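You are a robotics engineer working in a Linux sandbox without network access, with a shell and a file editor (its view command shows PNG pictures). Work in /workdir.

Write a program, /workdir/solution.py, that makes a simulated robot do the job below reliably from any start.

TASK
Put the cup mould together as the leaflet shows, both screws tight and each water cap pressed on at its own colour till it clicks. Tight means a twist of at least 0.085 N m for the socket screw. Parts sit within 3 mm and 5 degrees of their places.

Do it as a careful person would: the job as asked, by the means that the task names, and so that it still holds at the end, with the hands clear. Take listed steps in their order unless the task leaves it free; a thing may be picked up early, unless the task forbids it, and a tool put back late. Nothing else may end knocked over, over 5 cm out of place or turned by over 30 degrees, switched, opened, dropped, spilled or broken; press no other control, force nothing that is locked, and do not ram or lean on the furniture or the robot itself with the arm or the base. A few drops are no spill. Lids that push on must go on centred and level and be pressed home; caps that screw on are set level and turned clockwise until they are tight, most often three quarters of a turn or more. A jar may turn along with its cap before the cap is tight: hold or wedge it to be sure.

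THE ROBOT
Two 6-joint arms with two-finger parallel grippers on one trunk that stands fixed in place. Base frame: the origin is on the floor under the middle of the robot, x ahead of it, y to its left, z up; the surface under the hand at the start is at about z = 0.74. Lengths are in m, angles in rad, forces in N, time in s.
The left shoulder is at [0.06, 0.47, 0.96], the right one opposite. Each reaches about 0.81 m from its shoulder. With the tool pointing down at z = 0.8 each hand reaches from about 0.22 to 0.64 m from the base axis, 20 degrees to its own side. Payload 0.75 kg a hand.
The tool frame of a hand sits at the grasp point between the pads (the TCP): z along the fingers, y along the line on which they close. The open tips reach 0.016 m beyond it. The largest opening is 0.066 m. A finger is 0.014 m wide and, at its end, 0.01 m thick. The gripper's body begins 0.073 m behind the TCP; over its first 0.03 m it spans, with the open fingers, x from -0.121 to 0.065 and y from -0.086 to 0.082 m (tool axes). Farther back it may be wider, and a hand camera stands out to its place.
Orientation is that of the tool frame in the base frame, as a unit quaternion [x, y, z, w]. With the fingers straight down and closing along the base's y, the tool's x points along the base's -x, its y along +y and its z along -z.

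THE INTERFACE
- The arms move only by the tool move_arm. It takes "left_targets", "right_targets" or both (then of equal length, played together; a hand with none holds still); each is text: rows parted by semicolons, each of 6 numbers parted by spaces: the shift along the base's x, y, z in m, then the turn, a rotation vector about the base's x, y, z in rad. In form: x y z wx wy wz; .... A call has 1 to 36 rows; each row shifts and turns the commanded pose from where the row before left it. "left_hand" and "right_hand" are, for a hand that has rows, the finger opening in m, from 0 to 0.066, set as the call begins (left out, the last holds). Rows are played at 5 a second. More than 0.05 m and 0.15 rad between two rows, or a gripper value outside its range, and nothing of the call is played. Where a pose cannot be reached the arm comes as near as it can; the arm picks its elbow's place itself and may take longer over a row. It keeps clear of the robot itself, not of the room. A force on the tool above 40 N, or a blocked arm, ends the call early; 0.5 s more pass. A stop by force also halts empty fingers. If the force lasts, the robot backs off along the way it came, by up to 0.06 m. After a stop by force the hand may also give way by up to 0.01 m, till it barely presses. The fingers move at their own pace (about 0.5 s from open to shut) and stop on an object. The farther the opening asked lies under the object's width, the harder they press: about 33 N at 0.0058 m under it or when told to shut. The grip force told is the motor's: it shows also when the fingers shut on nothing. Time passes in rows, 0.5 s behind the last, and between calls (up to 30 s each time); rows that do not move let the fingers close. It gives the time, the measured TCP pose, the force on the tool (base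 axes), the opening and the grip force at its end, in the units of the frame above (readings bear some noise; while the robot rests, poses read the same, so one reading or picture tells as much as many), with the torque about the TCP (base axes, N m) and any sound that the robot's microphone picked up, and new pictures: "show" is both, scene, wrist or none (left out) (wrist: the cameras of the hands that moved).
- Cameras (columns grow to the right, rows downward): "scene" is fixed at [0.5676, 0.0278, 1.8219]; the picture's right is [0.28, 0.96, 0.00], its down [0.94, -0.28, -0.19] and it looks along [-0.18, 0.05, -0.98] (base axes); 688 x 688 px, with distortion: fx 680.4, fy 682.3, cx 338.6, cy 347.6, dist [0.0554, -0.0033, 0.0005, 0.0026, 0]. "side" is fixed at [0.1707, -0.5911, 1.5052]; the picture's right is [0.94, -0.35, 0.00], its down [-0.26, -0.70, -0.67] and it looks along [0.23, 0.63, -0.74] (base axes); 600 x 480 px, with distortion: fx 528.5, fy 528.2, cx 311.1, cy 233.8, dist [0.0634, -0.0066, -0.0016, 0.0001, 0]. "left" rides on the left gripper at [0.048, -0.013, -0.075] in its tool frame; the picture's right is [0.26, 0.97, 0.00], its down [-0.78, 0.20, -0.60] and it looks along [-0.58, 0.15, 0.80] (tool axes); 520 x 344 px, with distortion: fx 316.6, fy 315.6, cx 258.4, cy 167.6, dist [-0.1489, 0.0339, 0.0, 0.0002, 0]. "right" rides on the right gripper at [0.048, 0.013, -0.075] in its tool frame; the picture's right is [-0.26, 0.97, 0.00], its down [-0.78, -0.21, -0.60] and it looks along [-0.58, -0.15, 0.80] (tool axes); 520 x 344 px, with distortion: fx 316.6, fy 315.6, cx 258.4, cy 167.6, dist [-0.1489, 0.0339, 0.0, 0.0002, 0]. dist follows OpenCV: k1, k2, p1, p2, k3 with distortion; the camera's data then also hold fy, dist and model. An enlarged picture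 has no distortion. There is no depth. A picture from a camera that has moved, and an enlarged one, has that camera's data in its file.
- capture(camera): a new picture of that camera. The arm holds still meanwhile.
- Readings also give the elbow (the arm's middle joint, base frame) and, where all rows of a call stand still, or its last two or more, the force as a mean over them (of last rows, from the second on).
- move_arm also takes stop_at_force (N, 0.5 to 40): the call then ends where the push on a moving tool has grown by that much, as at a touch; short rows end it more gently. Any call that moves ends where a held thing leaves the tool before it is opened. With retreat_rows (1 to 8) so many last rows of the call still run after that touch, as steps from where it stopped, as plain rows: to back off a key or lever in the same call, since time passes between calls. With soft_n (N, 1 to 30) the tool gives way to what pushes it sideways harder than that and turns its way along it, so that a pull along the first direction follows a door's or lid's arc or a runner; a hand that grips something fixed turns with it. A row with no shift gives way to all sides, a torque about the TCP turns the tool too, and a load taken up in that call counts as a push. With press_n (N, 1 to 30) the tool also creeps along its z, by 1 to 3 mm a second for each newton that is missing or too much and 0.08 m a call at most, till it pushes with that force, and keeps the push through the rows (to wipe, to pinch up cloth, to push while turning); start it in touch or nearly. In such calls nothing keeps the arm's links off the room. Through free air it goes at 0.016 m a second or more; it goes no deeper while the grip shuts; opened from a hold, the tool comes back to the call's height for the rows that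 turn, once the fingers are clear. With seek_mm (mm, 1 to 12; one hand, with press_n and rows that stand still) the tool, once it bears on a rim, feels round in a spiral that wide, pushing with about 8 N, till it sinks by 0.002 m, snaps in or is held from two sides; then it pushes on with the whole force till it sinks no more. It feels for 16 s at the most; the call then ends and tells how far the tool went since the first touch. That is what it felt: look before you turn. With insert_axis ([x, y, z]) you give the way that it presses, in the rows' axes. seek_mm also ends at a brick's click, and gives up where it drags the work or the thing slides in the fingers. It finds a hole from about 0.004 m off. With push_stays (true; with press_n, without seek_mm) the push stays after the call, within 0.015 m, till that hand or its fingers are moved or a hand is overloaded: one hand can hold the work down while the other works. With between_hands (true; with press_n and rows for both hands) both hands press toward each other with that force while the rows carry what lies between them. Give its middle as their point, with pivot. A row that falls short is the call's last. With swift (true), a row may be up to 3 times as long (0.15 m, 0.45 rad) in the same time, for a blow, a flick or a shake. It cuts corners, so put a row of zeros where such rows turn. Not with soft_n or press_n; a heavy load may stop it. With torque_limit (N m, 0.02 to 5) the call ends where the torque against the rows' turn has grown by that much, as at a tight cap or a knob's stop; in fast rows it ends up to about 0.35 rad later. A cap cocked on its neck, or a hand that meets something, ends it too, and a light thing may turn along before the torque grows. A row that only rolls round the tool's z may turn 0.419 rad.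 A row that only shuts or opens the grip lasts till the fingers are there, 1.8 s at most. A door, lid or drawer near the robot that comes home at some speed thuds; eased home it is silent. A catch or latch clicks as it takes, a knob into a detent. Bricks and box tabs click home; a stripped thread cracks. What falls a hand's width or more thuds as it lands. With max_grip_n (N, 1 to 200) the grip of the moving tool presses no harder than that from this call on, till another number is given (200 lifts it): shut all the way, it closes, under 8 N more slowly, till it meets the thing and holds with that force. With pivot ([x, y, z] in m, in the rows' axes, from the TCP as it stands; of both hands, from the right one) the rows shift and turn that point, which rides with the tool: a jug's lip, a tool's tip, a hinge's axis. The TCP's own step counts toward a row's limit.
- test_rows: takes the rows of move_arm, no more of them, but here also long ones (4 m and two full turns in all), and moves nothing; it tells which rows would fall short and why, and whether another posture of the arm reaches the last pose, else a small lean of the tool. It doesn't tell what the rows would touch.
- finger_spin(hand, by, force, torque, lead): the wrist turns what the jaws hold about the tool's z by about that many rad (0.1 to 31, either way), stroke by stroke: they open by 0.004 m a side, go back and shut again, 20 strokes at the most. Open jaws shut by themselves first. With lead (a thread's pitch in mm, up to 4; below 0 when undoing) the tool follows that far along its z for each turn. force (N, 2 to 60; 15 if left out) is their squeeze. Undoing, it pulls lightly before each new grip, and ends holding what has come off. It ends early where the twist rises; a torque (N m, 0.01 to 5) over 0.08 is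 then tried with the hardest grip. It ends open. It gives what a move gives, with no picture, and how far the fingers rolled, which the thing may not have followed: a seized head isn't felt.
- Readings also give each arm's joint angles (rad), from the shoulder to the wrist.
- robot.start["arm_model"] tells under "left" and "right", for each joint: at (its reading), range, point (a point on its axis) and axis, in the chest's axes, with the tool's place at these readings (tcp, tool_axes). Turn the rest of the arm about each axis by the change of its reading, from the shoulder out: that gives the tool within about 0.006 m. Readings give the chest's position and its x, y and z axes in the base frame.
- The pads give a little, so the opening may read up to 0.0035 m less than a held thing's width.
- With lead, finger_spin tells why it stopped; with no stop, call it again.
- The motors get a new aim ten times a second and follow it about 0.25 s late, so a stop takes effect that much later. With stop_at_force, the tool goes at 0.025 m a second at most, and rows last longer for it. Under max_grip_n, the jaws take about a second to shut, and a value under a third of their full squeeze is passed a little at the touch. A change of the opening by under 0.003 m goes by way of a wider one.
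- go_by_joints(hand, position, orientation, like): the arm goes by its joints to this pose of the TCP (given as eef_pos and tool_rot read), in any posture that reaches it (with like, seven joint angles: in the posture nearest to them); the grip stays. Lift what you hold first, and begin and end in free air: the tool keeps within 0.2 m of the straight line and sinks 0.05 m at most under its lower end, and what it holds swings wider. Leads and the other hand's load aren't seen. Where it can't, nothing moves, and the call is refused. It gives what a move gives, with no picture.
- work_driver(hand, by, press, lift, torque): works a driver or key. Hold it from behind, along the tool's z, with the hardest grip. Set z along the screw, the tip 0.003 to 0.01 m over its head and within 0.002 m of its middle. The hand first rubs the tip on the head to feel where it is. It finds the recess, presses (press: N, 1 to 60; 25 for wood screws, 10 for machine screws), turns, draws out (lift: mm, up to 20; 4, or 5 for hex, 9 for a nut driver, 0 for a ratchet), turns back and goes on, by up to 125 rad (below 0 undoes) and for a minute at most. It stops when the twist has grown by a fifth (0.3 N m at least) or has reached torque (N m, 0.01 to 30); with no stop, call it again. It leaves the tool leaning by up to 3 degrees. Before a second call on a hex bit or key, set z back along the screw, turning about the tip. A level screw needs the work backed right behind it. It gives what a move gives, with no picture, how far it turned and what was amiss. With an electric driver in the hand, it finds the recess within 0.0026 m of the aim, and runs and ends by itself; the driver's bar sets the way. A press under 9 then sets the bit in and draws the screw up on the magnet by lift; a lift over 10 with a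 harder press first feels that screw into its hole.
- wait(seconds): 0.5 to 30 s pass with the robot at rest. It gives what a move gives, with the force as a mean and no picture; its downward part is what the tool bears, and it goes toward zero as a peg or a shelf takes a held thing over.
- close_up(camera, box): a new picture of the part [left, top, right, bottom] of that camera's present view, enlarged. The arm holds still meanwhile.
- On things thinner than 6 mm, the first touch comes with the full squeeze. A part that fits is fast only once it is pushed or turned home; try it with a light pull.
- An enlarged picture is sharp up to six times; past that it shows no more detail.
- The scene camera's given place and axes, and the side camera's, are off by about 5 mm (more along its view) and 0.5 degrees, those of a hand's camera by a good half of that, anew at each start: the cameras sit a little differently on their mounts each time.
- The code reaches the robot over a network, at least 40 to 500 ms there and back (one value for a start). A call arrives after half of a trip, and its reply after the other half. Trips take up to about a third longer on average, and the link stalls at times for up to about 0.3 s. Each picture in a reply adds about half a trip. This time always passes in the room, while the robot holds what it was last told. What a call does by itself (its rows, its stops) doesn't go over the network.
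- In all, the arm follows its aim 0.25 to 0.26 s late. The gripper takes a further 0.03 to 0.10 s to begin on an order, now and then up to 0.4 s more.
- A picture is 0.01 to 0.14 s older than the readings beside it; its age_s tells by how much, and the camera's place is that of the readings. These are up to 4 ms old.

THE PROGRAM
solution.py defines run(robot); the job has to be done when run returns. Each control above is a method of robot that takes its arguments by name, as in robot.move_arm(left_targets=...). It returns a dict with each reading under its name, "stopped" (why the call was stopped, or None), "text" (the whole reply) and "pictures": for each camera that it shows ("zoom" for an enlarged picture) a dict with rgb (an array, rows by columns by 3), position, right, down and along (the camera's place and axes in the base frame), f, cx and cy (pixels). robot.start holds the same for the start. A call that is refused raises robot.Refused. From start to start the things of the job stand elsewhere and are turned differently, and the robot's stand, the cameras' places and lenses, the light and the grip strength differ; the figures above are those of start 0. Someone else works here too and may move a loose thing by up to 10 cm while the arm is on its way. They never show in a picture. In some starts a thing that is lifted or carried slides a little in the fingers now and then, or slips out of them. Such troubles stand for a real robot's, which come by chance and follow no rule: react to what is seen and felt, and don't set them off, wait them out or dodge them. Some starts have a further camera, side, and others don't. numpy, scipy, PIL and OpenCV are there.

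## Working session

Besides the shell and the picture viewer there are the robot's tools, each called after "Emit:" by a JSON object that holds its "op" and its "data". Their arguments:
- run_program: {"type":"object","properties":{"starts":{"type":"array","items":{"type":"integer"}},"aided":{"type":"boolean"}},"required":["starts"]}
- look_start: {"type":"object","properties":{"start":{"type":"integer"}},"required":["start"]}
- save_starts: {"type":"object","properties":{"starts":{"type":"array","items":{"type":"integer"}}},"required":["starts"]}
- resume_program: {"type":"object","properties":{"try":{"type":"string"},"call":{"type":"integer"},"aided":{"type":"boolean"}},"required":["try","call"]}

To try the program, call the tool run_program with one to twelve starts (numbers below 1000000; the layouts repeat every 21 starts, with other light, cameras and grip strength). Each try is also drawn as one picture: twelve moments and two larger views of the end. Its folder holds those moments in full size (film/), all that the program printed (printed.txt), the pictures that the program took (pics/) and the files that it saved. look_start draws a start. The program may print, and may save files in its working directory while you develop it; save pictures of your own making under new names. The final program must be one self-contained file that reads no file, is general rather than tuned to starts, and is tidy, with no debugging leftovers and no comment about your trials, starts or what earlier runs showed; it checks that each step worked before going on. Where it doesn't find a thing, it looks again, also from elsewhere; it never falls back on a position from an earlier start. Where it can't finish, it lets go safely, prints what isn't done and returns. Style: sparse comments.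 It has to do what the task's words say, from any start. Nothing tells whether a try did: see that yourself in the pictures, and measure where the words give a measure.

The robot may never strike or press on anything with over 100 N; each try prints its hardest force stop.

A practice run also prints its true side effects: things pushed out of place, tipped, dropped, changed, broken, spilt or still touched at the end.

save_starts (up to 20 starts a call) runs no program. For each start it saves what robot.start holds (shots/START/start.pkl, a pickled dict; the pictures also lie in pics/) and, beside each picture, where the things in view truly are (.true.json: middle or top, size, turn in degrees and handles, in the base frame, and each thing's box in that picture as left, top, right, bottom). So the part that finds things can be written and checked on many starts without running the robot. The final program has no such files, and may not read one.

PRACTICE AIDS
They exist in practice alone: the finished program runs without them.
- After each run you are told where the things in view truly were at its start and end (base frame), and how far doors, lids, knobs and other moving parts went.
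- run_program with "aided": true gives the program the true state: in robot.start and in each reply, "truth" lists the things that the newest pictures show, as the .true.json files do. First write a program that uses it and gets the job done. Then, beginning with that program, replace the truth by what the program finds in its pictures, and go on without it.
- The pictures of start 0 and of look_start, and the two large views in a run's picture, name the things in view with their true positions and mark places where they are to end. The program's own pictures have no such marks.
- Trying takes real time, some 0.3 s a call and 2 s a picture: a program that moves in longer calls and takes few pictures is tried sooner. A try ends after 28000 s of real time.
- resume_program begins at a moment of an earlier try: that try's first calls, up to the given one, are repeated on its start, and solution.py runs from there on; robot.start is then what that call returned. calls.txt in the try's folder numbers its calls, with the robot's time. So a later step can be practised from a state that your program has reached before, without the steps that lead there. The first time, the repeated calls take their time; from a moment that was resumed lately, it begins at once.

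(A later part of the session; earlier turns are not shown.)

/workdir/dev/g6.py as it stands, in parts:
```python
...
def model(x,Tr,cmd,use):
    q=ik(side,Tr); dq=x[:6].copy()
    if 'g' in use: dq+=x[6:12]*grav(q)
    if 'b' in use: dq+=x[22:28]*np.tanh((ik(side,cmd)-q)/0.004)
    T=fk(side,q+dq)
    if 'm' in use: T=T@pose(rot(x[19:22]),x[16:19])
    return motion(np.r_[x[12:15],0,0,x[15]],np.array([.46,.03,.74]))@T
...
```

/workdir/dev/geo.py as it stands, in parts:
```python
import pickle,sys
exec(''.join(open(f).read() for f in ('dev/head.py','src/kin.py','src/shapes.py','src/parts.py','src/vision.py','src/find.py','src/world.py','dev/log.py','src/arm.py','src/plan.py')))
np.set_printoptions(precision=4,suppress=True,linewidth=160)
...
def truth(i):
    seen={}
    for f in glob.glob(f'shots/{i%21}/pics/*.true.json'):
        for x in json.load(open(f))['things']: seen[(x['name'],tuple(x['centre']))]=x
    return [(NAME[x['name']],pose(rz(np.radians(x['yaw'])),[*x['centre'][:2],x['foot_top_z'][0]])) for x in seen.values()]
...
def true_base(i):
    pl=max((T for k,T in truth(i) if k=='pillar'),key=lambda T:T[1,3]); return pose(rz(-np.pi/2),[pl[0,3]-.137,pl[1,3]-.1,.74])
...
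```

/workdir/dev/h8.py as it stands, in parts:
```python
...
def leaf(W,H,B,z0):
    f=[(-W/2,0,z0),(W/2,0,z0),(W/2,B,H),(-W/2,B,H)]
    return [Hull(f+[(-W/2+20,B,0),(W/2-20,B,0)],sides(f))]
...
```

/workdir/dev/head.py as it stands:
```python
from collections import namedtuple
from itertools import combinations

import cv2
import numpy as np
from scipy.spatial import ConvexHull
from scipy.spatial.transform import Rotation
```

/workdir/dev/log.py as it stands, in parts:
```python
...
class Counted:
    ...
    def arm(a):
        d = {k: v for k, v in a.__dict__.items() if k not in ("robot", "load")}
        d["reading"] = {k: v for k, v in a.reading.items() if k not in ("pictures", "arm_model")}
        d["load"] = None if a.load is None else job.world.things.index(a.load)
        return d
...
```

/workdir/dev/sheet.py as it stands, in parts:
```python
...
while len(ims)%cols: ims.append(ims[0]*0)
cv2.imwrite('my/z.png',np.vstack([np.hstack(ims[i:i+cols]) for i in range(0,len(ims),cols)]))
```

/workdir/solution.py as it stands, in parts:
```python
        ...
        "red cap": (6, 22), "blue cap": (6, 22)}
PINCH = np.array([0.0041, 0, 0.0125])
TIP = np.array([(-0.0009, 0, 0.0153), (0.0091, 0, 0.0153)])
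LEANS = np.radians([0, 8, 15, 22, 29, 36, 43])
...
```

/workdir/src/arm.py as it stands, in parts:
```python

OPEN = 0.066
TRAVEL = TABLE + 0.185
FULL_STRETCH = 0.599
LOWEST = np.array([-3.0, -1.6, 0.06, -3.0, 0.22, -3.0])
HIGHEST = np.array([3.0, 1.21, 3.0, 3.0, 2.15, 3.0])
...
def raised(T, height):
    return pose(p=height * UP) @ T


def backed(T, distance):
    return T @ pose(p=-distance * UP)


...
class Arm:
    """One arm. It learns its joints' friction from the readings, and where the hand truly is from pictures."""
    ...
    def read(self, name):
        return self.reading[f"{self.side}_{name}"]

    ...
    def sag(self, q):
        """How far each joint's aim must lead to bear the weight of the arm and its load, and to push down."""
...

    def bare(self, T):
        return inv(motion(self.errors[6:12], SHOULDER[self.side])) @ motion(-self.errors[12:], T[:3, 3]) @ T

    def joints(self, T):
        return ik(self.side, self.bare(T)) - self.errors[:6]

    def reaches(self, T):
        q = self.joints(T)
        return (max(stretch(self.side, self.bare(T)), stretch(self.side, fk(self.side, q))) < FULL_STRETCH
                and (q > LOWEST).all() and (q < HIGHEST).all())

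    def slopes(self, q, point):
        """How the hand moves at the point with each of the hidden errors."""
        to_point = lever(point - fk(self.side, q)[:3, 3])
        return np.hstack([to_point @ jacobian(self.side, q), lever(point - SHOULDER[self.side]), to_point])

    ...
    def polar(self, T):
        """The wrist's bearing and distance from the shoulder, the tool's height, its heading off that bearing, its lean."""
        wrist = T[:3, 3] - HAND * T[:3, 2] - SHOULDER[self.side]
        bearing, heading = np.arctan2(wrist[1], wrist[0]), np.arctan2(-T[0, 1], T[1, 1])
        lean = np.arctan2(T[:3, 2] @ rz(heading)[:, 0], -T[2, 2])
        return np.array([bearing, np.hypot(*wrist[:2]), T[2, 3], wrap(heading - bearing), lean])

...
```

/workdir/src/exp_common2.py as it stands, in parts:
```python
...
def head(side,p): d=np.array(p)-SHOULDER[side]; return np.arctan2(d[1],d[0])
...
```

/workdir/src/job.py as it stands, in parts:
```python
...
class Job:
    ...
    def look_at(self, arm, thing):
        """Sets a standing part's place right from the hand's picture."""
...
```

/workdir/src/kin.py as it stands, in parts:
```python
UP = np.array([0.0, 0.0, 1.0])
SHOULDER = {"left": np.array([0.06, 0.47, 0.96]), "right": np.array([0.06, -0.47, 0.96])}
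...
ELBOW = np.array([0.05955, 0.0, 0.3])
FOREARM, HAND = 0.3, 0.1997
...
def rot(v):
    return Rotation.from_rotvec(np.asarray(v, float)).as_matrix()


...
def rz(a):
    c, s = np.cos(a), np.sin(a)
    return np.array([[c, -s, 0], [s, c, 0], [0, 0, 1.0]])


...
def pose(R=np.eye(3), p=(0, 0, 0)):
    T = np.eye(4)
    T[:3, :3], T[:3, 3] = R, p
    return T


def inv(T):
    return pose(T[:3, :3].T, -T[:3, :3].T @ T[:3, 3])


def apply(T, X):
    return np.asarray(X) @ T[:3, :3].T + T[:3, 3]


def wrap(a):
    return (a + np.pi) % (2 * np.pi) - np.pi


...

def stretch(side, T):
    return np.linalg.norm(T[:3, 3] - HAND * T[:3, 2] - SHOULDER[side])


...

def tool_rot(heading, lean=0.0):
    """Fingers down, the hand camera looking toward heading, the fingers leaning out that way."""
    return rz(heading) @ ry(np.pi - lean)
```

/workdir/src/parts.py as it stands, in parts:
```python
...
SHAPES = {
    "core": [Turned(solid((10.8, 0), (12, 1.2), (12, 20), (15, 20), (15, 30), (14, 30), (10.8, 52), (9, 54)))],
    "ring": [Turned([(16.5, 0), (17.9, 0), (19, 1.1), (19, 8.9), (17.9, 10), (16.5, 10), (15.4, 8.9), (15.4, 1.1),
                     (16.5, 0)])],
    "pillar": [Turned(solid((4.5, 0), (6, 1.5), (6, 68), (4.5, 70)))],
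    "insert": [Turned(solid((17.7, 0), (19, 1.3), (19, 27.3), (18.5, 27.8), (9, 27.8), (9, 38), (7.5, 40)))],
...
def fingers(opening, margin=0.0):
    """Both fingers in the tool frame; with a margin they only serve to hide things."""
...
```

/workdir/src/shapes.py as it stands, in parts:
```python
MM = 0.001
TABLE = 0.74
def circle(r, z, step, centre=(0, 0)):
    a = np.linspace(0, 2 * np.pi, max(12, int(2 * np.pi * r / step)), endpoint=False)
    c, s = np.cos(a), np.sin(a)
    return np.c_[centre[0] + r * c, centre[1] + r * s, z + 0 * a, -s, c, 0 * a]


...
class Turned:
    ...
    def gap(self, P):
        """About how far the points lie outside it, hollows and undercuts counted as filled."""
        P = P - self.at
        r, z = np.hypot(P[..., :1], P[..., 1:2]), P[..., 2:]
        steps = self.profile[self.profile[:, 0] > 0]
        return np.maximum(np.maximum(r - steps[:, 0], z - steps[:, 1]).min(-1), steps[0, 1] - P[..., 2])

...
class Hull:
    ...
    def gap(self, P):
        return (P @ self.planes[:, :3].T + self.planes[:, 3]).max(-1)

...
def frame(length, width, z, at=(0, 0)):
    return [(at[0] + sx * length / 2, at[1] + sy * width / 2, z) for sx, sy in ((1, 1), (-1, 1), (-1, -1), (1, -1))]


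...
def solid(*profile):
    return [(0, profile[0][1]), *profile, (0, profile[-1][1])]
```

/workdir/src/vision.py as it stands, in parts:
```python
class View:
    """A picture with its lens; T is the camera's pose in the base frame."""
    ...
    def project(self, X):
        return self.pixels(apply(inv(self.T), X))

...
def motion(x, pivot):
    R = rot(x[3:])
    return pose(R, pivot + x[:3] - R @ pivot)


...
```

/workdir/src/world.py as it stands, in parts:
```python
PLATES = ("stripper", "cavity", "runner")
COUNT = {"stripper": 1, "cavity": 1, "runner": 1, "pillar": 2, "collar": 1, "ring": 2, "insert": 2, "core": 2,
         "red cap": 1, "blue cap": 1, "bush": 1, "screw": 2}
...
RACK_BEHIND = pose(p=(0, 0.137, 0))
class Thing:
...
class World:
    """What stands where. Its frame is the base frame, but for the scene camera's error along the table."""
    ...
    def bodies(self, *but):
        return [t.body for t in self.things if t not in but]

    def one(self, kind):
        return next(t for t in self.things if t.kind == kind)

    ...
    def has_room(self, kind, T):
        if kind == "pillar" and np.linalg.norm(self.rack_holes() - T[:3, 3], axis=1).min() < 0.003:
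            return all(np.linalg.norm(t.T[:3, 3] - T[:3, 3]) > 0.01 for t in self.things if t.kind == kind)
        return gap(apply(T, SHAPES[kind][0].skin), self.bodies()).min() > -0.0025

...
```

View /workdir/runs/012_start2/film.png

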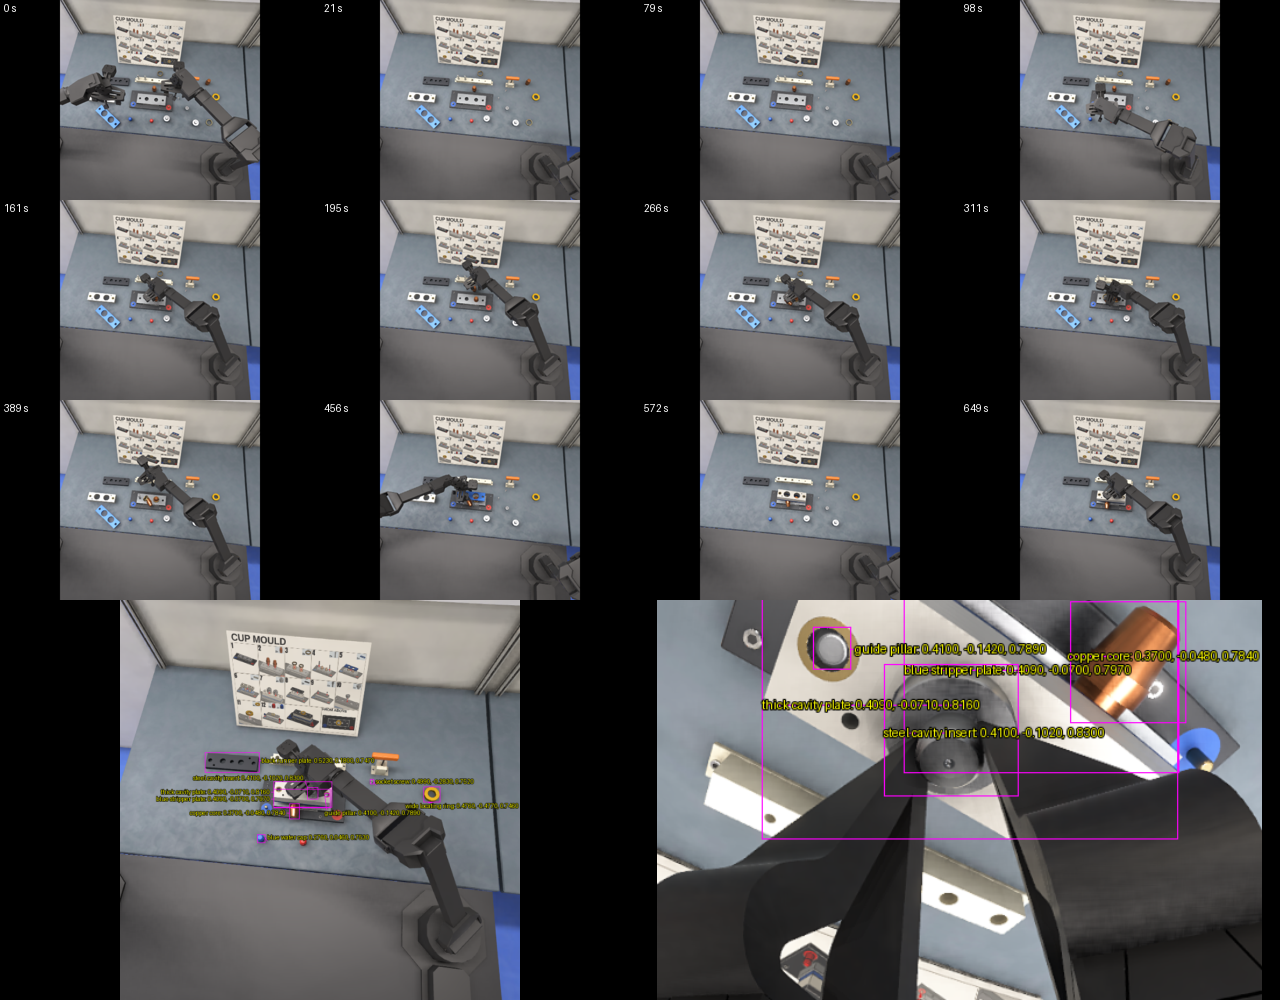

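```bash
cd /workdir
python3 - <<'E'
s=open('src/kin.py').read()
a=s.index('def stretch('); b=s.index('def tool_rot(')
s=s[:a]+'''def wrist(side, T):
    return T[..., :3, 3] - HAND * T[..., :3, 2] - SHOULDER[side]


def ik(side, T):
    """The joint angles for a pose, or for each in an array of poses."""
    x, y, z = np.moveaxis(wrist(side, T), -1, 0)
    upper, bend = np.linalg.norm(ELBOW), np.arctan2(ELBOW[0], ELBOW[2])
    e = np.arccos(np.clip((x * x + y * y + z * z - upper ** 2 - FOREARM ** 2) / (2 * upper * FOREARM), -1, 1))
    q0 = np.arctan2(y, x)
    q1 = np.arctan2(np.hypot(x, y), z) - np.arctan2(FOREARM * np.sin(e), upper + FOREARM * np.cos(e)) - bend
    q2 = e + bend
    c0, s0, c, s = np.cos(q0), np.sin(q0), np.cos(q1 + q2), np.sin(q1 + q2)
    forearm = np.array([(c0 * c, s0 * c, -s), (-s0, c0, 0 * c), (c0 * s, s0 * s, c)])
    M = np.einsum("ij...,...jk->ik...", forearm, T[..., :3, :3])
    return np.stack([q0, q1, q2, np.arctan2(M[1, 2], M[0, 2]), np.arccos(np.clip(M[2, 2], -1, 1)),
                     np.arctan2(M[2, 1], -M[2, 0])], -1)


'''+s[b:]
s=s.replace('''    return np.asarray(X) @ T[:3, :3].T + T[:3, 3]
''','''    return np.asarray(X) @ T[:3, :3].T + T[:3, 3]


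def apply_each(poses, X):
    return X @ np.swapaxes(poses[..., :3, :3], -1, -2) + poses[..., None, :3, 3]
''')
open('src/kin.py','w').write(s)
s=open('src/arm.py').read()
a=s.index('    def bare(self'); b=s.index('    def slopes(')
s=s[:a]+'''    def joints(self, T):
        T = T.copy()
        T[..., :3, 3] -= self.errors[12:15]
        T[..., :3, :3] = rot(-self.errors[15:]) @ T[..., :3, :3]
        return ik(self.side, inv(motion(self.errors[6:12], SHOULDER[self.side])) @ T) - self.errors[:6]

    def reaches(self, T):
        q = self.joints(T)
        return ((q > LOWEST) & (q < HIGHEST)).all(-1) & (q[..., 2] + self.errors[2] > LOWEST[2])

'''+s[b:]
s=s.replace("FULL_STRETCH = 0.599\n","").replace("LOWEST = np.array([-3.0, -1.6, 0.06,","LOWEST = np.array([-3.0, -1.6, 0.48,")
s=s.replace('''        wrist = T[:3, 3] - HAND * T[:3, 2] - SHOULDER[self.side]
        bearing, heading = np.arctan2(wrist[1], wrist[0])''','''        x, y, _ = wrist(self.side, T)
        bearing, heading = np.arctan2(y, x)''').replace("np.hypot(*wrist[:2])","np.hypot(x, y)")
open('src/arm.py','w').write(s)
s=open('dev/head.py').read()
s=s.replace("from scipy.spatial import ConvexHull","from scipy.ndimage import map_coordinates\nfrom scipy.spatial import ConvexHull")
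open('dev/head.py','w').write(s)
E
python3 - <<'E'
import numpy as np
u=np.hypot(.05955,.3); b=np.arctan2(.05955,.3)
for d in (.56,.58,.59,.595,.599,.602,.604): print(d, np.arccos((d*d-u*u-.09)/(2*u*.3))+b)
E
cat > src/plan.py <<'E'


# For each kind: its width where it is held, the heights over its foot at which the fingertips may end,
# and the top of the band on which they bear (mm).
HOLD = {"core": (30, [22.5], 30), "ring": (38, [2.5], 9), "pillar": (12, [29, 41], 68), "stripper": (52, [2.5], 10),
        "cavity": (52, [12], 28), "insert": (18, [29.8], 38), "runner": (52, [3], 14), "screw": (10, [16, 18.5], 23.5),
        "bush": (24, [15.5], 24.3), "collar": (48, [2.8], 10.8), "red cap": (22, [6], 17.5), "blue cap": (22, [6], 17.5)}
PINCH = np.array([0.0041, 0, 0.0125])
PAD = np.array([(-6.1, 0, 0), (-0.9, 0, 15.3), (9.1, 0, 15.3), (12.1, 0, 0)]) * MM
LEANS = np.radians([0, 8, 15, 22, 29, 36, 41, 46, 50])
LOOK_BACK = 0.055


def block_points(*sections, step):
    """Points on the skin of a body given by its sections, (y, x0, x1, z0, z1) in mm."""
    sections, P = np.array(sections, float), []
    ys = np.linspace(*sections[[0, -1], 0], 2 + int(np.ptp(sections[:, 0]) / step))
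    for y in ys:
        x0, x1, z0, z1 = (np.interp(y, sections[:, 0], c) for c in sections.T[1:])
        xs, zs = (np.linspace(a, b, 2 + int((b - a) / step)) for a, b in ((x0, x1), (z0, z1)))
        P += [(x, y, z) for x in xs for z in zs if x in (x0, x1) or z in (z0, z1) or y in ys[[0, -1]]]
    return np.array(P) * MM


def hand_points(side, opening, step=7):
    """Points on the hand's skin, in the tool frame: rail, camera, bracket with its strut, wrist and fingers."""
    camera = 13 if side == "right" else -13
    P = [block_points((-84, -21, 21, -104, -75), (-25, -32, 32, -104, -75), (25, -32, 32, -104, -75),
                      (84, -21, 21, -104, -75), step=step),
         block_points((camera - 12, 32, 66, -99, -74), (camera + 12, 32, 66, -99, -74), step=step),
         block_points((-28, -120, -56, -138, -95), (28, -120, -56, -138, -95), step=1.5 * step),
         block_points((-15, -56, -32, -120, -95), (15, -56, -32, -120, -95), step=step),
         block_points((-33, -36, 36, -235, -104), (33, -36, 36, -235, -104), step=2 * step)]
    sections = np.array([(15.3, -0.9, 9.1, 0, 2.5), (-38, -19, 20, 4.5, 25), (-50, -28, 29, 6, 25), (-75, -24, 24, 6, 26)])
    for z in np.r_[15.3:-8:-0.4 * step, -10:-75:-step]:
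        x0, x1, y0, y1 = (np.interp(-z, -sections[:, 0], c) for c in sections.T[1:])
        P.append(np.array([(x, s * (opening / MM / 2 + y), z) for x in np.linspace(x0, x1, 4) for y in (y0, y1)
                           for s in (1, -1)]) * MM)
    return np.vstack(P)


Hold = namedtuple("Hold", "cost lean tool")


def holds(kind):
    """The ways to hold a part, each with the tool's pose in the part's frame."""
    out = []
    for k, height in enumerate(HOLD[kind][1]):
        for lean in LEANS:
            for shift in (0,) if kind in PLATES else (0, -0.002, 0.002, -0.0035, 0.0035):
                R = tool_rot(0, lean)
                T = pose(R, [shift - R[0] @ PINCH, 0, height * MM - (PAD @ R[2]).min()])
                x, _, z = apply(T, PAD[::-1] if lean < 0.4 else PAD[::-1]).T
                rise = np.interp(0, np.maximum.accumulate(x), z)
                bearing = HOLD[kind][2] * MM - rise
                if bearing > 0.0028:
                    out.append(Hold(5 * lean ** 2 + (shift / 0.0022) ** 2 + 0.5 * k + (0.004 / bearing) ** 2, lean, T))
    return out


HOLDS = {kind: holds(kind) for kind in HOLD}


def yaw_of(T):
    return np.arctan2(T[1, 0], T[0, 0])


def upright(yaw, foot):
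    return pose(rz(yaw), foot)


class Room:
    """How far each place over the table lies from the nearest thing, up to FAR."""
    STEP, FAR = 0.003, 0.021
    LOW, SIZE = np.array([0.09, -0.75, TABLE - 0.006]), (280, 500, 100)

    def __init__(self, bodies):
        self.bodies = bodies
        self.field = np.empty(self.SIZE, np.float32)
        self.field[:] = np.minimum(self.LOW[2] - TABLE + self.STEP * np.arange(self.SIZE[2]), self.FAR)
        for solids, T in bodies:
            for s in solids:
                P = apply(T, s.skin)
                lo, hi = (np.clip((p - self.LOW) / self.STEP, 0, self.SIZE).astype(int)
                          for p in (P.min(0) - self.FAR, P.max(0) + self.FAR + self.STEP))
                box = tuple(map(slice, lo, hi))
                cells = self.LOW + self.STEP * np.moveaxis(np.mgrid[box], 0, -1)
                self.field[box] = np.minimum(self.field[box], s.gap(apply(inv(T), cells)))

    def gap(self, P):
        return map_coordinates(self.field, np.moveaxis((P - self.LOW) / self.STEP, -1, 0), order=1, mode="nearest")

    def rise(self, kind, foot):
        """How far a part must be lifted to pass over what stands near it."""
        reach = np.linalg.norm(SHAPES[kind][0].hi[:2]) + 0.03
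        P = np.vstack([apply(T, s.skin) for solids, T in self.bodies for s in solids if solids is not SHAPES["leaflet"]])
        return max(P[np.hypot(*(P - foot)[:, :2].T) < reach, 2].max(initial=0) + 0.01 - foot[2], 0.025)


Stance = namedtuple("Stance", "cost yaw opening")
Plan = namedtuple("Plan", "cost arm hold take put")


def strain(arm, poses):
    """A cost for an elbow that is nearly straight and a wrist that is little bent or far rolled."""
    q = arm.joints(poses)
    cost = (np.maximum(0.95 - q[..., 2], 0) / 0.3) ** 2 + (np.maximum(0.55 - q[..., 4], 0) / 0.2) ** 2 + q[..., 5] ** 2 / 3
    return np.where(arm.reaches(poses), cost, np.inf)


def crowding(room, P):
    """A cost for how near points come to things or, less so, to the table; infinite where they touch."""
    height, gaps = P[..., 2] - TABLE, room.gap(P)
    table = np.where(gaps > height - 0.0002, 0.003, 0)
    nearest = (gaps + table).min(-1)
    cost = np.maximum(0.01 / np.maximum(nearest + 0.001, 1e-4) - 0.6, 0) ** 2
    return np.where((nearest > 0.0004) & (height.min(-1) > 0.002), cost, np.inf)


def stances(room, arm, kind, T, skews=(0,)):
    """For each hold, the best way for the hand to come at a part that is, or is to be, at T."""
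    foot, best = T[:3, 3], [Stance(np.inf, 0, OPEN)] * len(HOLDS[kind])
    rise, width = room.rise(kind, foot), HOLD[kind][0] * MM
    if kind in PLATES:
        skews = [s for s in skews if not s or room.gap(apply(T @ pose(rz(s), 0.01 * UP), SHAPES[kind][0].skin)).min() > 0.004]
        yaws, extra = np.array([(yaw_of(T) + turn + s, 30 * abs(s)) for turn in (0, np.pi) for s in skews]).T
    else:
        yaws, extra = yaw_of(room.bodies[0][1]) + np.radians(np.arange(0, 360, 7.5)), 0
    tools = np.array([upright(yaw, foot) for yaw in yaws]) @ np.array([h.tool for h in HOLDS[kind]])[:, None]
    costs = strain(arm, np.array([tools, raised(tools, rise), backed(tools, LOOK_BACK)])).max(0) + extra
    costs[arm.joints(raised(tools, TRAVEL - foot[2]))[..., 4] < LOWEST[4]] = np.inf
    openings = [OPEN] if kind in PLATES else [width + 0.014, width + 0.009, width + 0.006]
    fit, rough = costs < np.inf, costs.copy()
    rough[fit] += crowding(room, apply_each(tools[fit], hand_points(arm.side, openings[-1], 16)))
    skins = [hand_points(arm.side, opening) for opening in openings]
    for h, bounds in enumerate(rough):
        for y in np.argsort(bounds)[:6]:
            if bounds[y] > best[h].cost - 0.3 or bounds[y] == np.inf:
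                break
            tool = tools[h, y]
            way = [raised(tool, z) for z in np.linspace(0, rise, 4)] + [backed(tool, d) for d in (0.008, 0.02, 0.035)]
            way += [raised(backed(tool, LOOK_BACK), z) for z in (0, 0.03, 0.06)]
            for k, (opening, skin) in enumerate(zip(openings, skins)):
                crowded = crowding(room, apply_each(np.array(way), skin).reshape(-1, 3))
                if costs[h, y] + crowded + k * k < best[h].cost:
                    best[h] = Stance(costs[h, y] + crowded + k * k, yaws[y], opening)
                if crowded < 1:
                    break
    return best


def carry(arm, kind, takes, puts):
    return min((Plan(hold.cost + take.cost + 1.5 * put.cost, arm, hold, take, put)
                for hold, take, put in zip(HOLDS[kind], takes, puts)), key=first)
E
cat > dev/p1.py <<'E'
exec(open('dev/geo.py').read())
import time
class R: pass
LEAF=pickle.load(open('my/leaf.pkl','rb'))
def mkworld(i):
    w=World(None); B=true_base(i); w.things=[Thing('base',B),Thing('rack',B@RACK_BEHIND),Thing('key',B@pose(p=(.24,.135,0))),Thing('leaflet',LEAF[i][0] if i not in (4,11,13) else B@pose(p=(0,.27,0)))]
    w.things+=[Thing(k,T) for k,T in truth(i)]
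    if i not in (4,11,13) and w.has_room('red cap',LEAF[i][1]): w.things.append(Thing('red cap',LEAF[i][1]))
    return w
def mkarms(i):
    r=R(); r.start=pickle.load(open(f'shots/{i}/start.pkl','rb')); return [Arm(r,s) for s in('left','right')]
ORDER=[("core",(30,0),12),("ring",(30,0),32),("pillar",(72,0),12),("stripper",None,32),("cavity",None,42),("insert",(30,0),42),("runner",None,70),("screw",(57,17),70),("bush",None,70.5),("collar",None,84),("red cap",(112,-36),12),("blue cap",(-112,-36),12)]
if __name__=='__main__' and sys.argv[0].endswith('p1.py'):
  for i in map(int,sys.argv[1:]):
    arms=mkarms(i); w=mkworld(i); B=w.one('base').T; t0=time.time(); out=[]
    for kind,xy,z in ORDER:
        goals=[B@pose(p=np.r_[np.array(xy or (0,0))*s,z]*MM) for s in ((1,-1) if COUNT[kind]==2 else (1,))]
        while goals:
            ts=[t for t in w.things if t.kind==kind and not t.placed]
            if not ts: break
            c=[];tk={}
            for t in ts:
                room=Room(w.bodies(t))
                for a in arms:
                    takes=stances(room,a,kind,t.T,np.radians([0,8,-8,16,-16])); tk[t]=min(tk.get(t,np.inf),min(s.cost+h.cost for s,h in zip(takes,HOLDS[kind])))
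                    c+=[(carry(a,kind,takes,stances(room,a,kind,G)),t,g) for g,G in enumerate(goals)]
            p,t,g=min(c,key=lambda c:c[0].cost)
            if p.cost<np.inf: out.append(f'{kind}:{p.arm.side[0]}{np.degrees(p.hold.lean):.0f}/{p.take.cost:.0f}/{p.put.cost:.0f}') if p.cost>14 else 0
            else: t=min(ts,key=tk.get); out.append(f'{kind}:RELAY{tk[t]:.0f}{(inv(B)@t.T)[:2,3]*1e3}')
            t.T=goals.pop(g); t.placed=True
    print(i,B[:2,3].round(2),' '.join(out),round(time.time()-t0),flush=True)
E
python3 - <<'E'
s=open('/workdir/src/plan.py').read()
s=s.replace("apply(T, PAD[::-1] if lean < 0.4 else PAD[::-1]).T","apply(T, PAD[::-1]).T")
s=s.replace("PINCH = np.array([0.0041, 0, 0.0125])\n","")
open('/workdir/src/plan.py','w').write(s)
s=open('/workdir/src/arm.py').read()
s=s.replace("OPEN = 0.066\n","OPEN = 0.066\nPINCH = np.array([0.0041, 0, 0.0125])\n")
open('/workdir/src/arm.py','w').write(s)
E
time python3 dev/p1.py 3
```

```text
0.56 0.979103921554098
0.58 0.7823558641343944
0.59 0.6545089286414237
0.595 0.5751035711218904
0.599 0.4970729800228638
0.602 0.4216493927030749
0.604 0.35243247033653774
3 [ 0.46 -0.02] ring:RELAYinf[201. 182.] insert:r15/1/9 65
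real	1m6.470s
user	0m43.245s
sys	0m23.270s
```

```bash
cd /workdir; export OMP_NUM_THREADS=1 OPENBLAS_NUM_THREADS=1; python3 -m cProfile -s tottime dev/p1.py 3 | head -24
```

```text
3 [ 0.46 -0.02] ring:RELAYinf[201. 182.] insert:r15/1/9 57
         3202096 function calls (3186907 primitive calls) in 57.883 seconds

   Ordered by: internal time

   ncalls  tottime  percall  cumtime  percall filename:lineno(function)
     8949   15.337    0.002   15.337    0.002 {built-in method scipy.ndimage._nd_image.geometric_transform}
      241   10.957    0.045   13.274    0.055 <string>:204(gap)
     8925    4.351    0.000    4.426    0.000 <string>:53(apply_each)
       22    3.677    0.167   21.917    0.996 <string>:1188(__init__)
    25145    2.996    0.000    2.996    0.000 {method 'reduce' of 'numpy.ufunc' objects}
     5175    2.983    0.001    2.985    0.001 <string>:49(apply)
     8925    2.776    0.000   22.428    0.003 <string>:1222(crowding)
     2040    2.691    0.001    3.934    0.002 <string>:1125(block_points)
     8949    2.652    0.000   19.273    0.002 <string>:1201(gap)
      324    0.878    0.003    0.878    0.003 {built-in method numpy._core._multiarray_umath.c_einsum}
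      682    0.788    0.001    1.175    0.002 _index_tricks_impl.py:147(__getitem__)
      108    0.572    0.005   35.224    0.326 <string>:1231(stances)
    48630    0.562    0.000    0.847    0.000 function_base.py:26(linspace)
      324    0.414    0.001    1.959    0.006 <string>:918(joints)
      446    0.391    0.001    0.704    0.002 <string>:157(gap)
    31073    0.379    0.000    0.379    0.000 {built-in method numpy.array}
      682    0.362    0.001    0.379    0.001 numeric.py:1779(indices)
      324    0.324    0.001    1.437    0.004 <string>:89(ik)
```

```bash
cd /workdir; python3 - <<'E'
s=open('src/shapes.py').read()
s=s.replace("""        return (P @ self.planes[:, :3].T + self.planes[:, 3]).max(-1)""","""        return (self.planes[:, :3] @ P.T + self.planes[:, 3:]).max(0)""")
s=s.replace("""        r, z = np.hypot(P[..., :1], P[..., 1:2]), P[..., 2:]
        steps = self.profile[self.profile[:, 0] > 0]
        return np.maximum(np.maximum(r - steps[:, 0], z - steps[:, 1]).min(-1), steps[0, 1] - P[..., 2])""","""        r, z = np.hypot(P[:, 0], P[:, 1]), P[:, 2]
        steps = self.profile[self.profile[:, 0] > 0]
        return np.maximum(np.maximum(r - steps[:, :1], z - steps[:, 1:]).min(0), steps[0, 1] - z)""")
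open('src/shapes.py','w').write(s)
s=open('dev/head.py').read()
s=s.replace("from itertools import","from functools import lru_cache\nfrom itertools import")
open('dev/head.py','w').write(s)
s=open('src/plan.py').read()
s=s.replace("def hand_points(","@lru_cache\ndef hand_points(")
a=s.index('class Room:'); b=s.index('    def gap(self, P):')
s=s[:a]+'''CELL, FAR = 0.003, 0.018
CORNER, CELLS = np.array([0.1, -0.75, TABLE - 0.006]), (270, 500, 92)


@lru_cache(60)
def imprint(solid, place):
    T = np.reshape(place, (4, 4))
    P = apply(T, solid.skin)
    lo, hi = (np.clip((p - CORNER) / CELL, 0, CELLS).astype(int) for p in (P.min(0) - FAR, P.max(0) + FAR + CELL))
    box = tuple(map(slice, lo, hi))
    cells = CORNER + CELL * np.mgrid[box].reshape(3, -1).T
    return box, solid.gap(apply(inv(T), cells)).reshape(hi - lo).astype(np.float32)


class Room:
    """How far each place over the table lies from the nearest thing, up to FAR."""

    def __init__(self, bodies):
        self.bodies = bodies
        self.field = np.empty(CELLS, np.float32)
        self.field[:] = np.minimum(CORNER[2] - TABLE + CELL * np.arange(CELLS[2]), FAR)
        for solids, T in bodies:
            for box, gaps in (imprint(s, tuple(T.flat)) for s in solids):
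                np.minimum(self.field[box], gaps, out=self.field[box])

'''+s[b:]
s=s.replace("(P - self.LOW) / self.STEP","(P - CORNER) / CELL")
a=s.index('def stances(')
s=s[:a]+'''class Stances:
    """The ways for one hand to come at a part that is, or is to be, at T. A plate may be taken askew."""

    def __init__(self, room, arm, kind, T, skews=(0,)):
        foot, width = T[:3, 3], HOLD[kind][0] * MM
        self.room, self.arm, self.kind, self.rise = room, arm, kind, room.rise(kind, foot)
        if kind in PLATES:
            skin = SHAPES[kind][0].skin
            skews = [s for s in skews if not s or gap(apply(T @ pose(rz(s)), skin), room.bodies).min() > 0.004]
            self.yaws, extra = np.array([(yaw_of(T) + turn + s, 30 * abs(s)) for turn in (0, np.pi) for s in skews]).T
        else:
            self.yaws, extra = yaw_of(room.bodies[0][1]) + np.radians(np.arange(0, 360, 7.5)), 0
        self.openings = [OPEN] if kind in PLATES else [width + 0.014, width + 0.009, width + 0.006]
        tools = np.array([upright(yaw, foot) for yaw in self.yaws]) @ np.array([h.tool for h in HOLDS[kind]])[:, None]
        costs = strain(arm, np.array([tools, raised(tools, self.rise), backed(tools, LOOK_BACK)])).max(0) + extra
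        costs[arm.joints(raised(tools, TRAVEL - foot[2]))[..., 4] < LOWEST[4]] = np.inf
        self.tools, self.costs, self.bounds, self.known = tools, costs, costs.copy(), {}
        fit = costs < np.inf
        self.bounds[fit] += crowding(room, apply_each(tools[fit], hand_points(arm.side, self.openings[-1], 30)))

    def best(self, h):
        """The best stance with hold h."""
        if h not in self.known:
            best = Stance(np.inf, 0, OPEN)
            for y in np.argsort(self.bounds[h])[:12]:
                if self.bounds[h, y] < best.cost - 0.5:
                    best = min(best, self.closely(h, y))
            self.known[h] = best
        return self.known[h]

    def closely(self, h, y):
        tool, found = self.tools[h, y], []
        way = [raised(tool, z) for z in (0, 0.006, self.rise / 2, self.rise)] + [backed(tool, d) for d in (0.012, 0.03)]
        way = np.array(way + [raised(backed(tool, LOOK_BACK), z) for z in (0, 0.04)])
        for k, opening in enumerate(self.openings):
            crowded = crowding(self.room, apply_each(way, hand_points(self.arm.side, opening)).reshape(-1, 3))
            found.append(Stance(self.costs[h, y] + crowded + k * k, self.yaws[y], opening))
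            if crowded < 1.5:
                break
        return min(found)


def carry(takes, puts, best=NO_PLAN):
    """The best plan that joins the two, if it beats the one given."""
    kind = takes.kind
    bounds = np.array([hold.cost for hold in HOLDS[kind]]) + takes.bounds.min(1) + 1.5 * puts.bounds.min(1)
    for h in np.argsort(bounds):
        if bounds[h] < 0.85 * best.cost - 0.5 and takes.best(h).cost < np.inf:
            hold, take, put = HOLDS[kind][h], takes.best(h), puts.best(h)
            best = min(best, Plan(hold.cost + take.cost + 1.5 * put.cost, takes.arm, hold, take, put), key=first)
    return best
'''
s=s.replace('''Plan = namedtuple("Plan", "cost arm hold take put")
''','''Plan = namedtuple("Plan", "cost arm hold take put")
NO_PLAN = Plan(np.inf, None, None, None, None)
''')
open('src/plan.py','w').write(s)
s=open('dev/p1.py').read()
a=s.index("                    takes=stances("); b=s.index("            p,t,g=min")
s=s[:a]+'''                    takes=Stances(room,a,kind,t.T,np.radians([0,8,-8,16,-16])); tk.setdefault(t,[]).append(takes)
                    if takes.bounds.min()<np.inf: c+=[(carry(takes,Stances(room,a,kind,G)),t,g) for g,G in enumerate(goals)]
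            c.append((NO_PLAN,ts[0],0))
'''+s[b:]
s=s.replace("else: t=min(ts,key=tk.get);","else: tk={t:min(S.best(h).cost+H.cost for S in v for h,H in enumerate(HOLDS[kind])) for t,v in tk.items()}; t=min(ts,key=tk.get);")
open('dev/p1.py','w').write(s)
E
export OMP_NUM_THREADS=1 OPENBLAS_NUM_THREADS=1; python3 -m cProfile -s tottime dev/p1.py 3 | head -16
```

```text
3 [ 0.46 -0.02] ring:RELAYinf[201. 182.] insert:r15/1/9 9
         864748 function calls (849560 primitive calls) in 10.100 seconds

   Ordered by: internal time

   ncalls  tottime  percall  cumtime  percall filename:lineno(function)
      583    2.140    0.004    2.140    0.004 {built-in method scipy.ndimage._nd_image.geometric_transform}
       22    1.025    0.047    2.633    0.120 <string>:1202(__init__)
      255    0.869    0.003    0.869    0.003 {built-in method numpy._core._multiarray_umath.c_einsum}
       38    0.851    0.022    0.867    0.023 <string>:205(gap)
      583    0.521    0.001    0.526    0.001 <string>:54(apply_each)
      250    0.389    0.002    0.578    0.002 <string>:1126(block_points)
      255    0.366    0.001    1.844    0.007 <string>:919(joints)
      583    0.346    0.001    2.590    0.004 <string>:1210(gap)
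      583    0.315    0.001    2.967    0.005 <string>:1232(crowding)
      255    0.303    0.001    1.385    0.005 <string>:90(ik)
```

```bash
cd /workdir; export OMP_NUM_THREADS=1 OPENBLAS_NUM_THREADS=1; (python3 dev/p1.py 0 1 2 4 5 6 7 8 9 10 > my/p1a.txt &) ; python3 dev/p1.py 11 12 13 14 15 16 17 18 19; sleep 8; cat my/p1a.txt
```

```text
11 [0.46 0.08] insert:r29/1/9 screw:RELAYinf[188. 170.] 8
12 [ 0.46 -0.02] insert:r15/0/9 7
13 [0.51 0.13] core:RELAY1[361. 126.] insert:l22/0/9 7
14 [ 0.46 -0.02] core:r46/1/6 insert:r22/3/9 6
15 [ 0.46 -0.02] insert:r22/1/9 runner:RELAYinf[-339.  211.] bush:r36/1/8 7
16 [0.46 0.03] cavity:RELAYinf[-168.   24.] insert:r15/1/9 screw:RELAYinf[  8. 158.] 7
17 [0.46 0.03] core:r41/5/6 insert:l15/0/9 insert:r15/0/9 bush:r29/4/7 6
18 [0.51 0.13] ring:RELAY4[170.  84.] insert:l29/0/9 insert:RELAY0[287. -11.] screw:l29/15/1 6
19 [0.46 0.03] insert:r15/0/9 insert:r29/1/9 6
0 [0.46 0.03] core:r46/3/6 insert:r15/0/9 screw:RELAYinf[-19. 118.] 7
1 [ 0.46 -0.02] insert:l15/0/9 7
2 [ 0.41 -0.07]  8
4 [ 0.46 -0.02] core:l46/14/6 6
5 [0.51 0.18] insert:l41/0/10 insert:RELAY0[424.  58.] runner:RELAYinf[-338.  193.] 7
6 [0.46 0.08]  7
7 [ 0.41 -0.02] insert:r15/1/9 red cap:l50/2/10 8
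8 [0.51 0.03] ring:RELAYinf[-17.  81.] insert:l29/0/9 insert:r36/1/9 screw:RELAYinf[33. 71.] 6
9 [0.46 0.03] core:RELAYinf[182. 195.] insert:r15/0/9 screw:r36/15/7 7
```

```bash
cd /workdir; cat > dev/top.py <<'E'
exec(open('dev/p1.py').read().split("if __name__")[0])
def topview(w,centre,half=.17,S=1500,extra=()):
    n=int(2*half*S); im=np.full((n,n,3),255,np.uint8)
    px=lambda P:(np.c_[half-(P[:,1]-centre[1]),half-(P[:,0]-centre[0])]*S).astype(np.int32)
    items=[(apply(t.T,s.skin),t) for t in w.things for s in t.solids]
    for P,t in sorted(items,key=lambda a:a[0][:,2].max()):
        h=(P[:,2].max()-TABLE)/.12; col=(int(230-150*min(h,1)),)*3 if not t.loose else (60,160,int(255*min(1,h*3)))
        cv2.fillConvexPoly(im,cv2.convexHull(px(P)),col); cv2.polylines(im,[cv2.convexHull(px(P))],True,(0,0,0))
    for t in w.things:
        if t.loose and not t.placed: cv2.putText(im,t.kind[:4],tuple(px(t.T[None,:3,3])[0]+(8,0)),0,.4,(200,0,0))
    for s in SHOULDER.values():
        for r,c in ((.595,(0,150,0)),(.735,(0,0,255))):
            a=np.linspace(-2,2,200); cv2.polylines(im,[px(np.c_[s[0]+r*np.cos(a),s[1]+r*np.sin(a)])],False,c)
    for P in extra:
        for (u,v),z in zip(px(P),P[:,2]): cv2.circle(im,(int(u),int(v)),1,(255,int(np.clip((z-TABLE)*1500,0,255)),0),-1)
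    cv2.rectangle(im,(0,0),(n-1,n-1),(0,0,0)); return im
if __name__=='__main__' and sys.argv[0].endswith('top.py'):
    ims=[]
    for i,xy in ((0,(-19,118)),(3,(201,182)),(11,(188,170)),(9,(182,195)),(15,(-339,211)),(5,(-338,193)),(16,(-80,90)),(8,(0,81)),(7,(100,150))):
        w=mkworld(i); im=topview(w,apply(w.one('base').T,np.r_[xy,0]*MM)); cv2.putText(im,str(i),(5,20),0,.7,(0,0,0),2); ims.append(im)
    cv2.imwrite('my/z.png',np.vstack([np.hstack(ims[i:i+3]) for i in (0,3,6)]))
E
python3 dev/top.py
```

```text
(no output)
```

View /workdir/my/z.png

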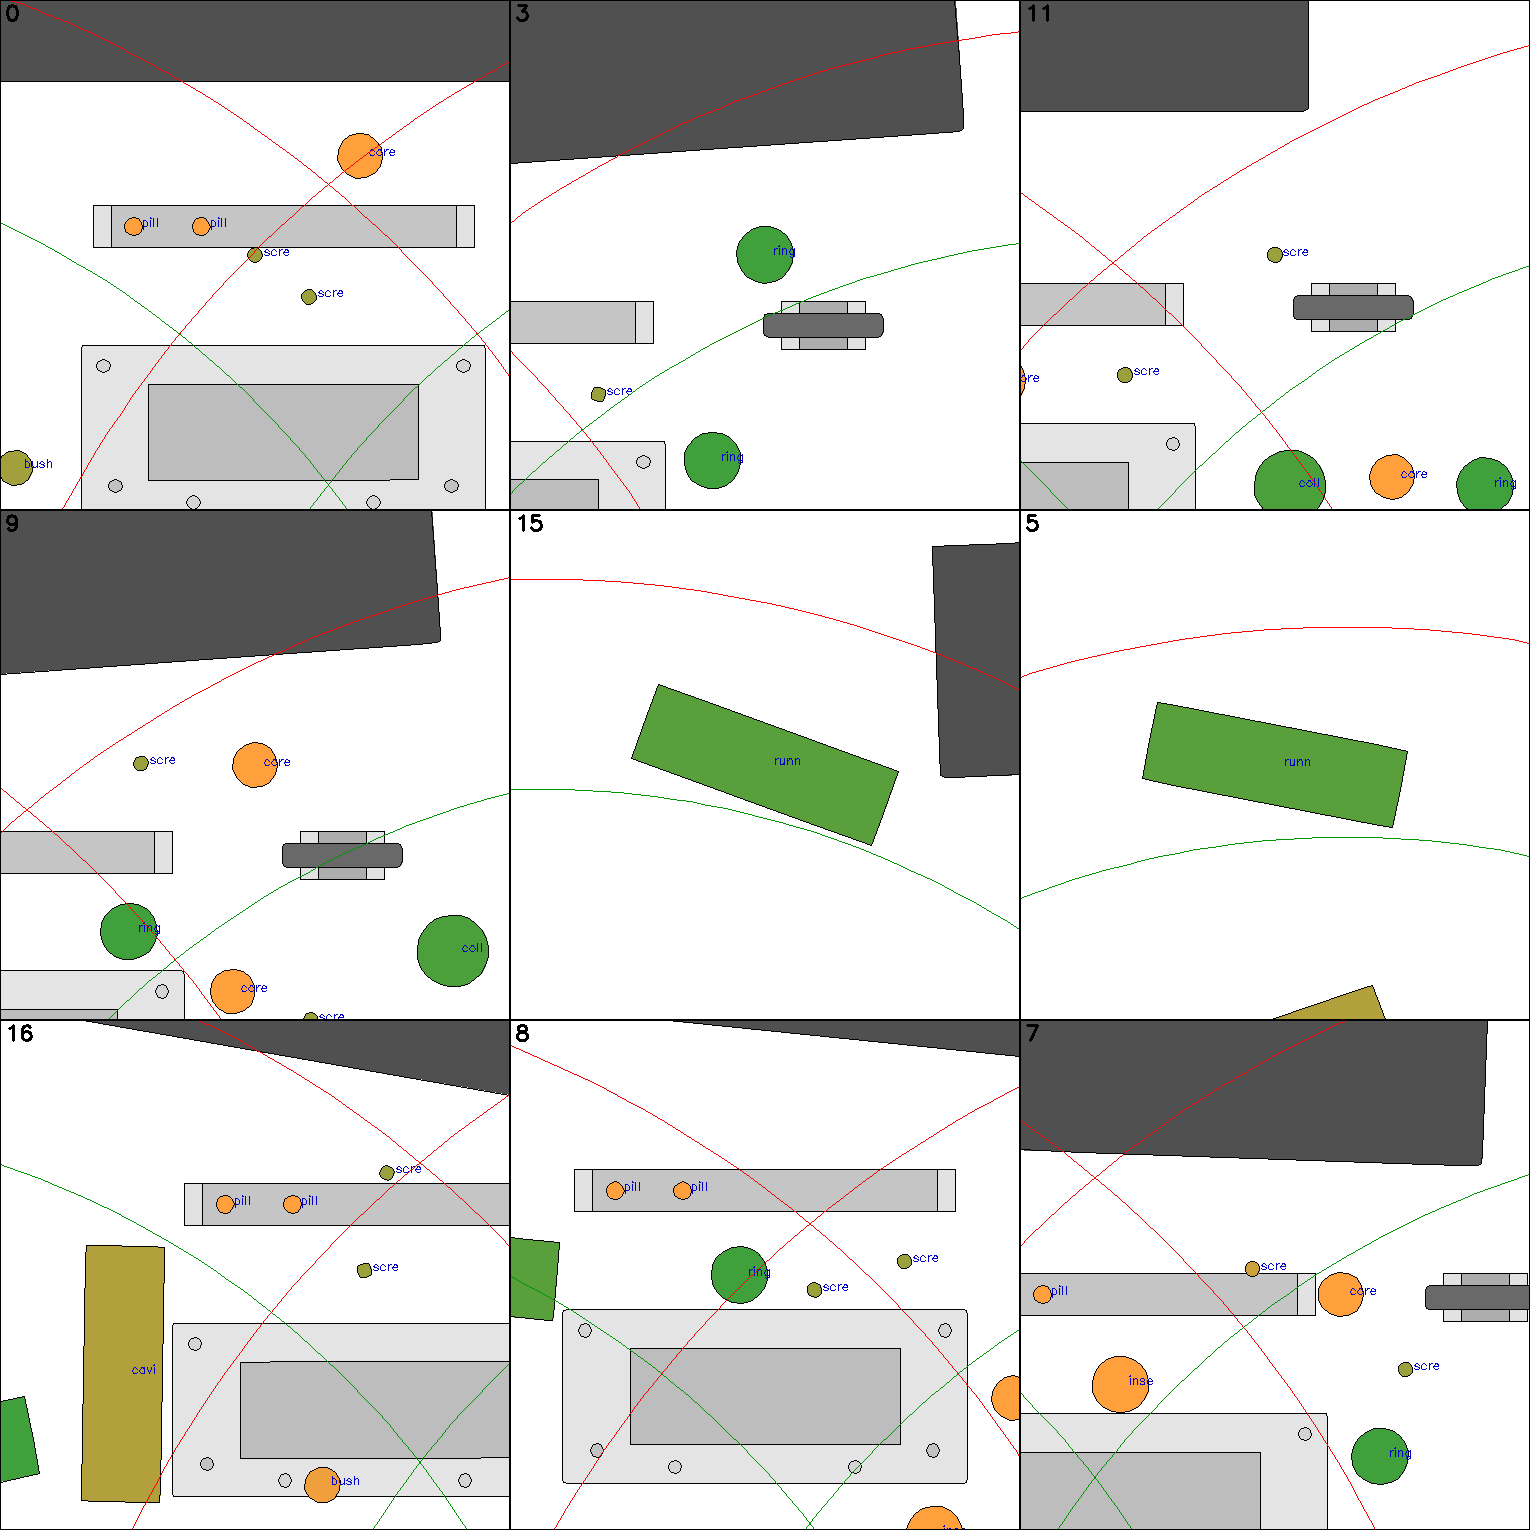

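```bash
cd /workdir; cat my/p1a.txt | tail -1; python3 - <<'E'
exec(open('dev/geo.py').read())
for i in range(20):
    B=true_base(i)
    for k,T in truth(i):
        if T[2,3]>.7415 and k!='pillar': print(i,k,(inv(B)@T)[:3,3]*1e3)
import json
print([x for x in json.load(open('shots/7/pics/000_scene.true.json'))['things'] if 'screw' in x['name']])
r=pickle.load(open('shots/7/start.pkl','rb')); print(r.keys()); print(r['text'][-600:])
ims=[]
for c in r['pictures']:
    if c in('scene','side'):
        v=View(r['pictures'][c]); u,w=v.project(apply(true_base(7),[.085,.154,.03])).astype(int); ims.append(cv2.resize(np.pad(v.rgb,((40,40),(40,40),(0,0)))[w:w+80,u:u+80],None,fx=7,fy=7,interpolation=cv2.INTER_CUBIC))
cv2.imwrite('my/z.png',np.hstack(ims)[...,::-1])
E
```

```text
10 [ 0.46 -0.12] core:r41/4/6 stripper:l50/4/6 6
4 bush [ 52. -52.  12.]
7 screw [ 85. 154.   8.]
16 bush [-35. -50.  12.]
[{'name': 'socket screw', 'centre': [0.564, -0.105, 0.76], 'size': [0.01, 0.01, 0.024], 'yaw': -104.0, 'tilt': 2, 'foot_top_z': [0.748, 0.772], 'box': [380, 236, 385, 242]}, {'name': 'socket screw', 'centre': [0.497, -0.207, 0.752], 'size': [0.01, 0.01, 0.024], 'yaw': 126.0, 'tilt': 0, 'foot_top_z': [0.74, 0.764]}]
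dict_keys(['stopped', 'text', 't', 'left_eef_pos', 'left_tool_rot', 'left_contact_force', 'left_wrist_torque', 'left_gripper_width', 'left_gripper_force', 'left_joint angles', 'left_elbow', 'right_eef_pos', 'right_tool_rot', 'right_contact_force', 'right_wrist_torque', 'right_gripper_width', 'right_gripper_force', 'right_joint angles', 'right_elbow', 'chest position', 'chest axes', 'pictures', 'arm_model'])
 [-0.01, -0.03, -0.02]
left_gripper_width: 0.066
left_gripper_force: 0.0
left_joint angles: [0.709, 0.145, 0.0, 1.649, 0.0, 1.363, 0.705]
left_elbow: [0.1393, 0.4022, 1.247]
right_eef_pos: [0.2761, -0.0839, 1.0652]
right_tool_rot: [-0.003, 1.0, -0.007, -0.003]
right_contact_force: [0.7, 0.0, 0.2]
right_wrist_torque: [0.02, 0.0, -0.02]
right_gripper_width: 0.0661
right_gripper_force: 0.0
right_joint angles: [1.061, 0.309, 0.0, 1.138, 0.0, 1.71, 1.054]
right_elbow: [0.1325, -0.3392, 1.2301]
chest position: [-0.0, 0.0, 0.9599]
chest axes: [[1.0, 0.0004, 0.0], [-0.0004, 1.0, 0.0], [0.0, 0.0, 1.0]]
```

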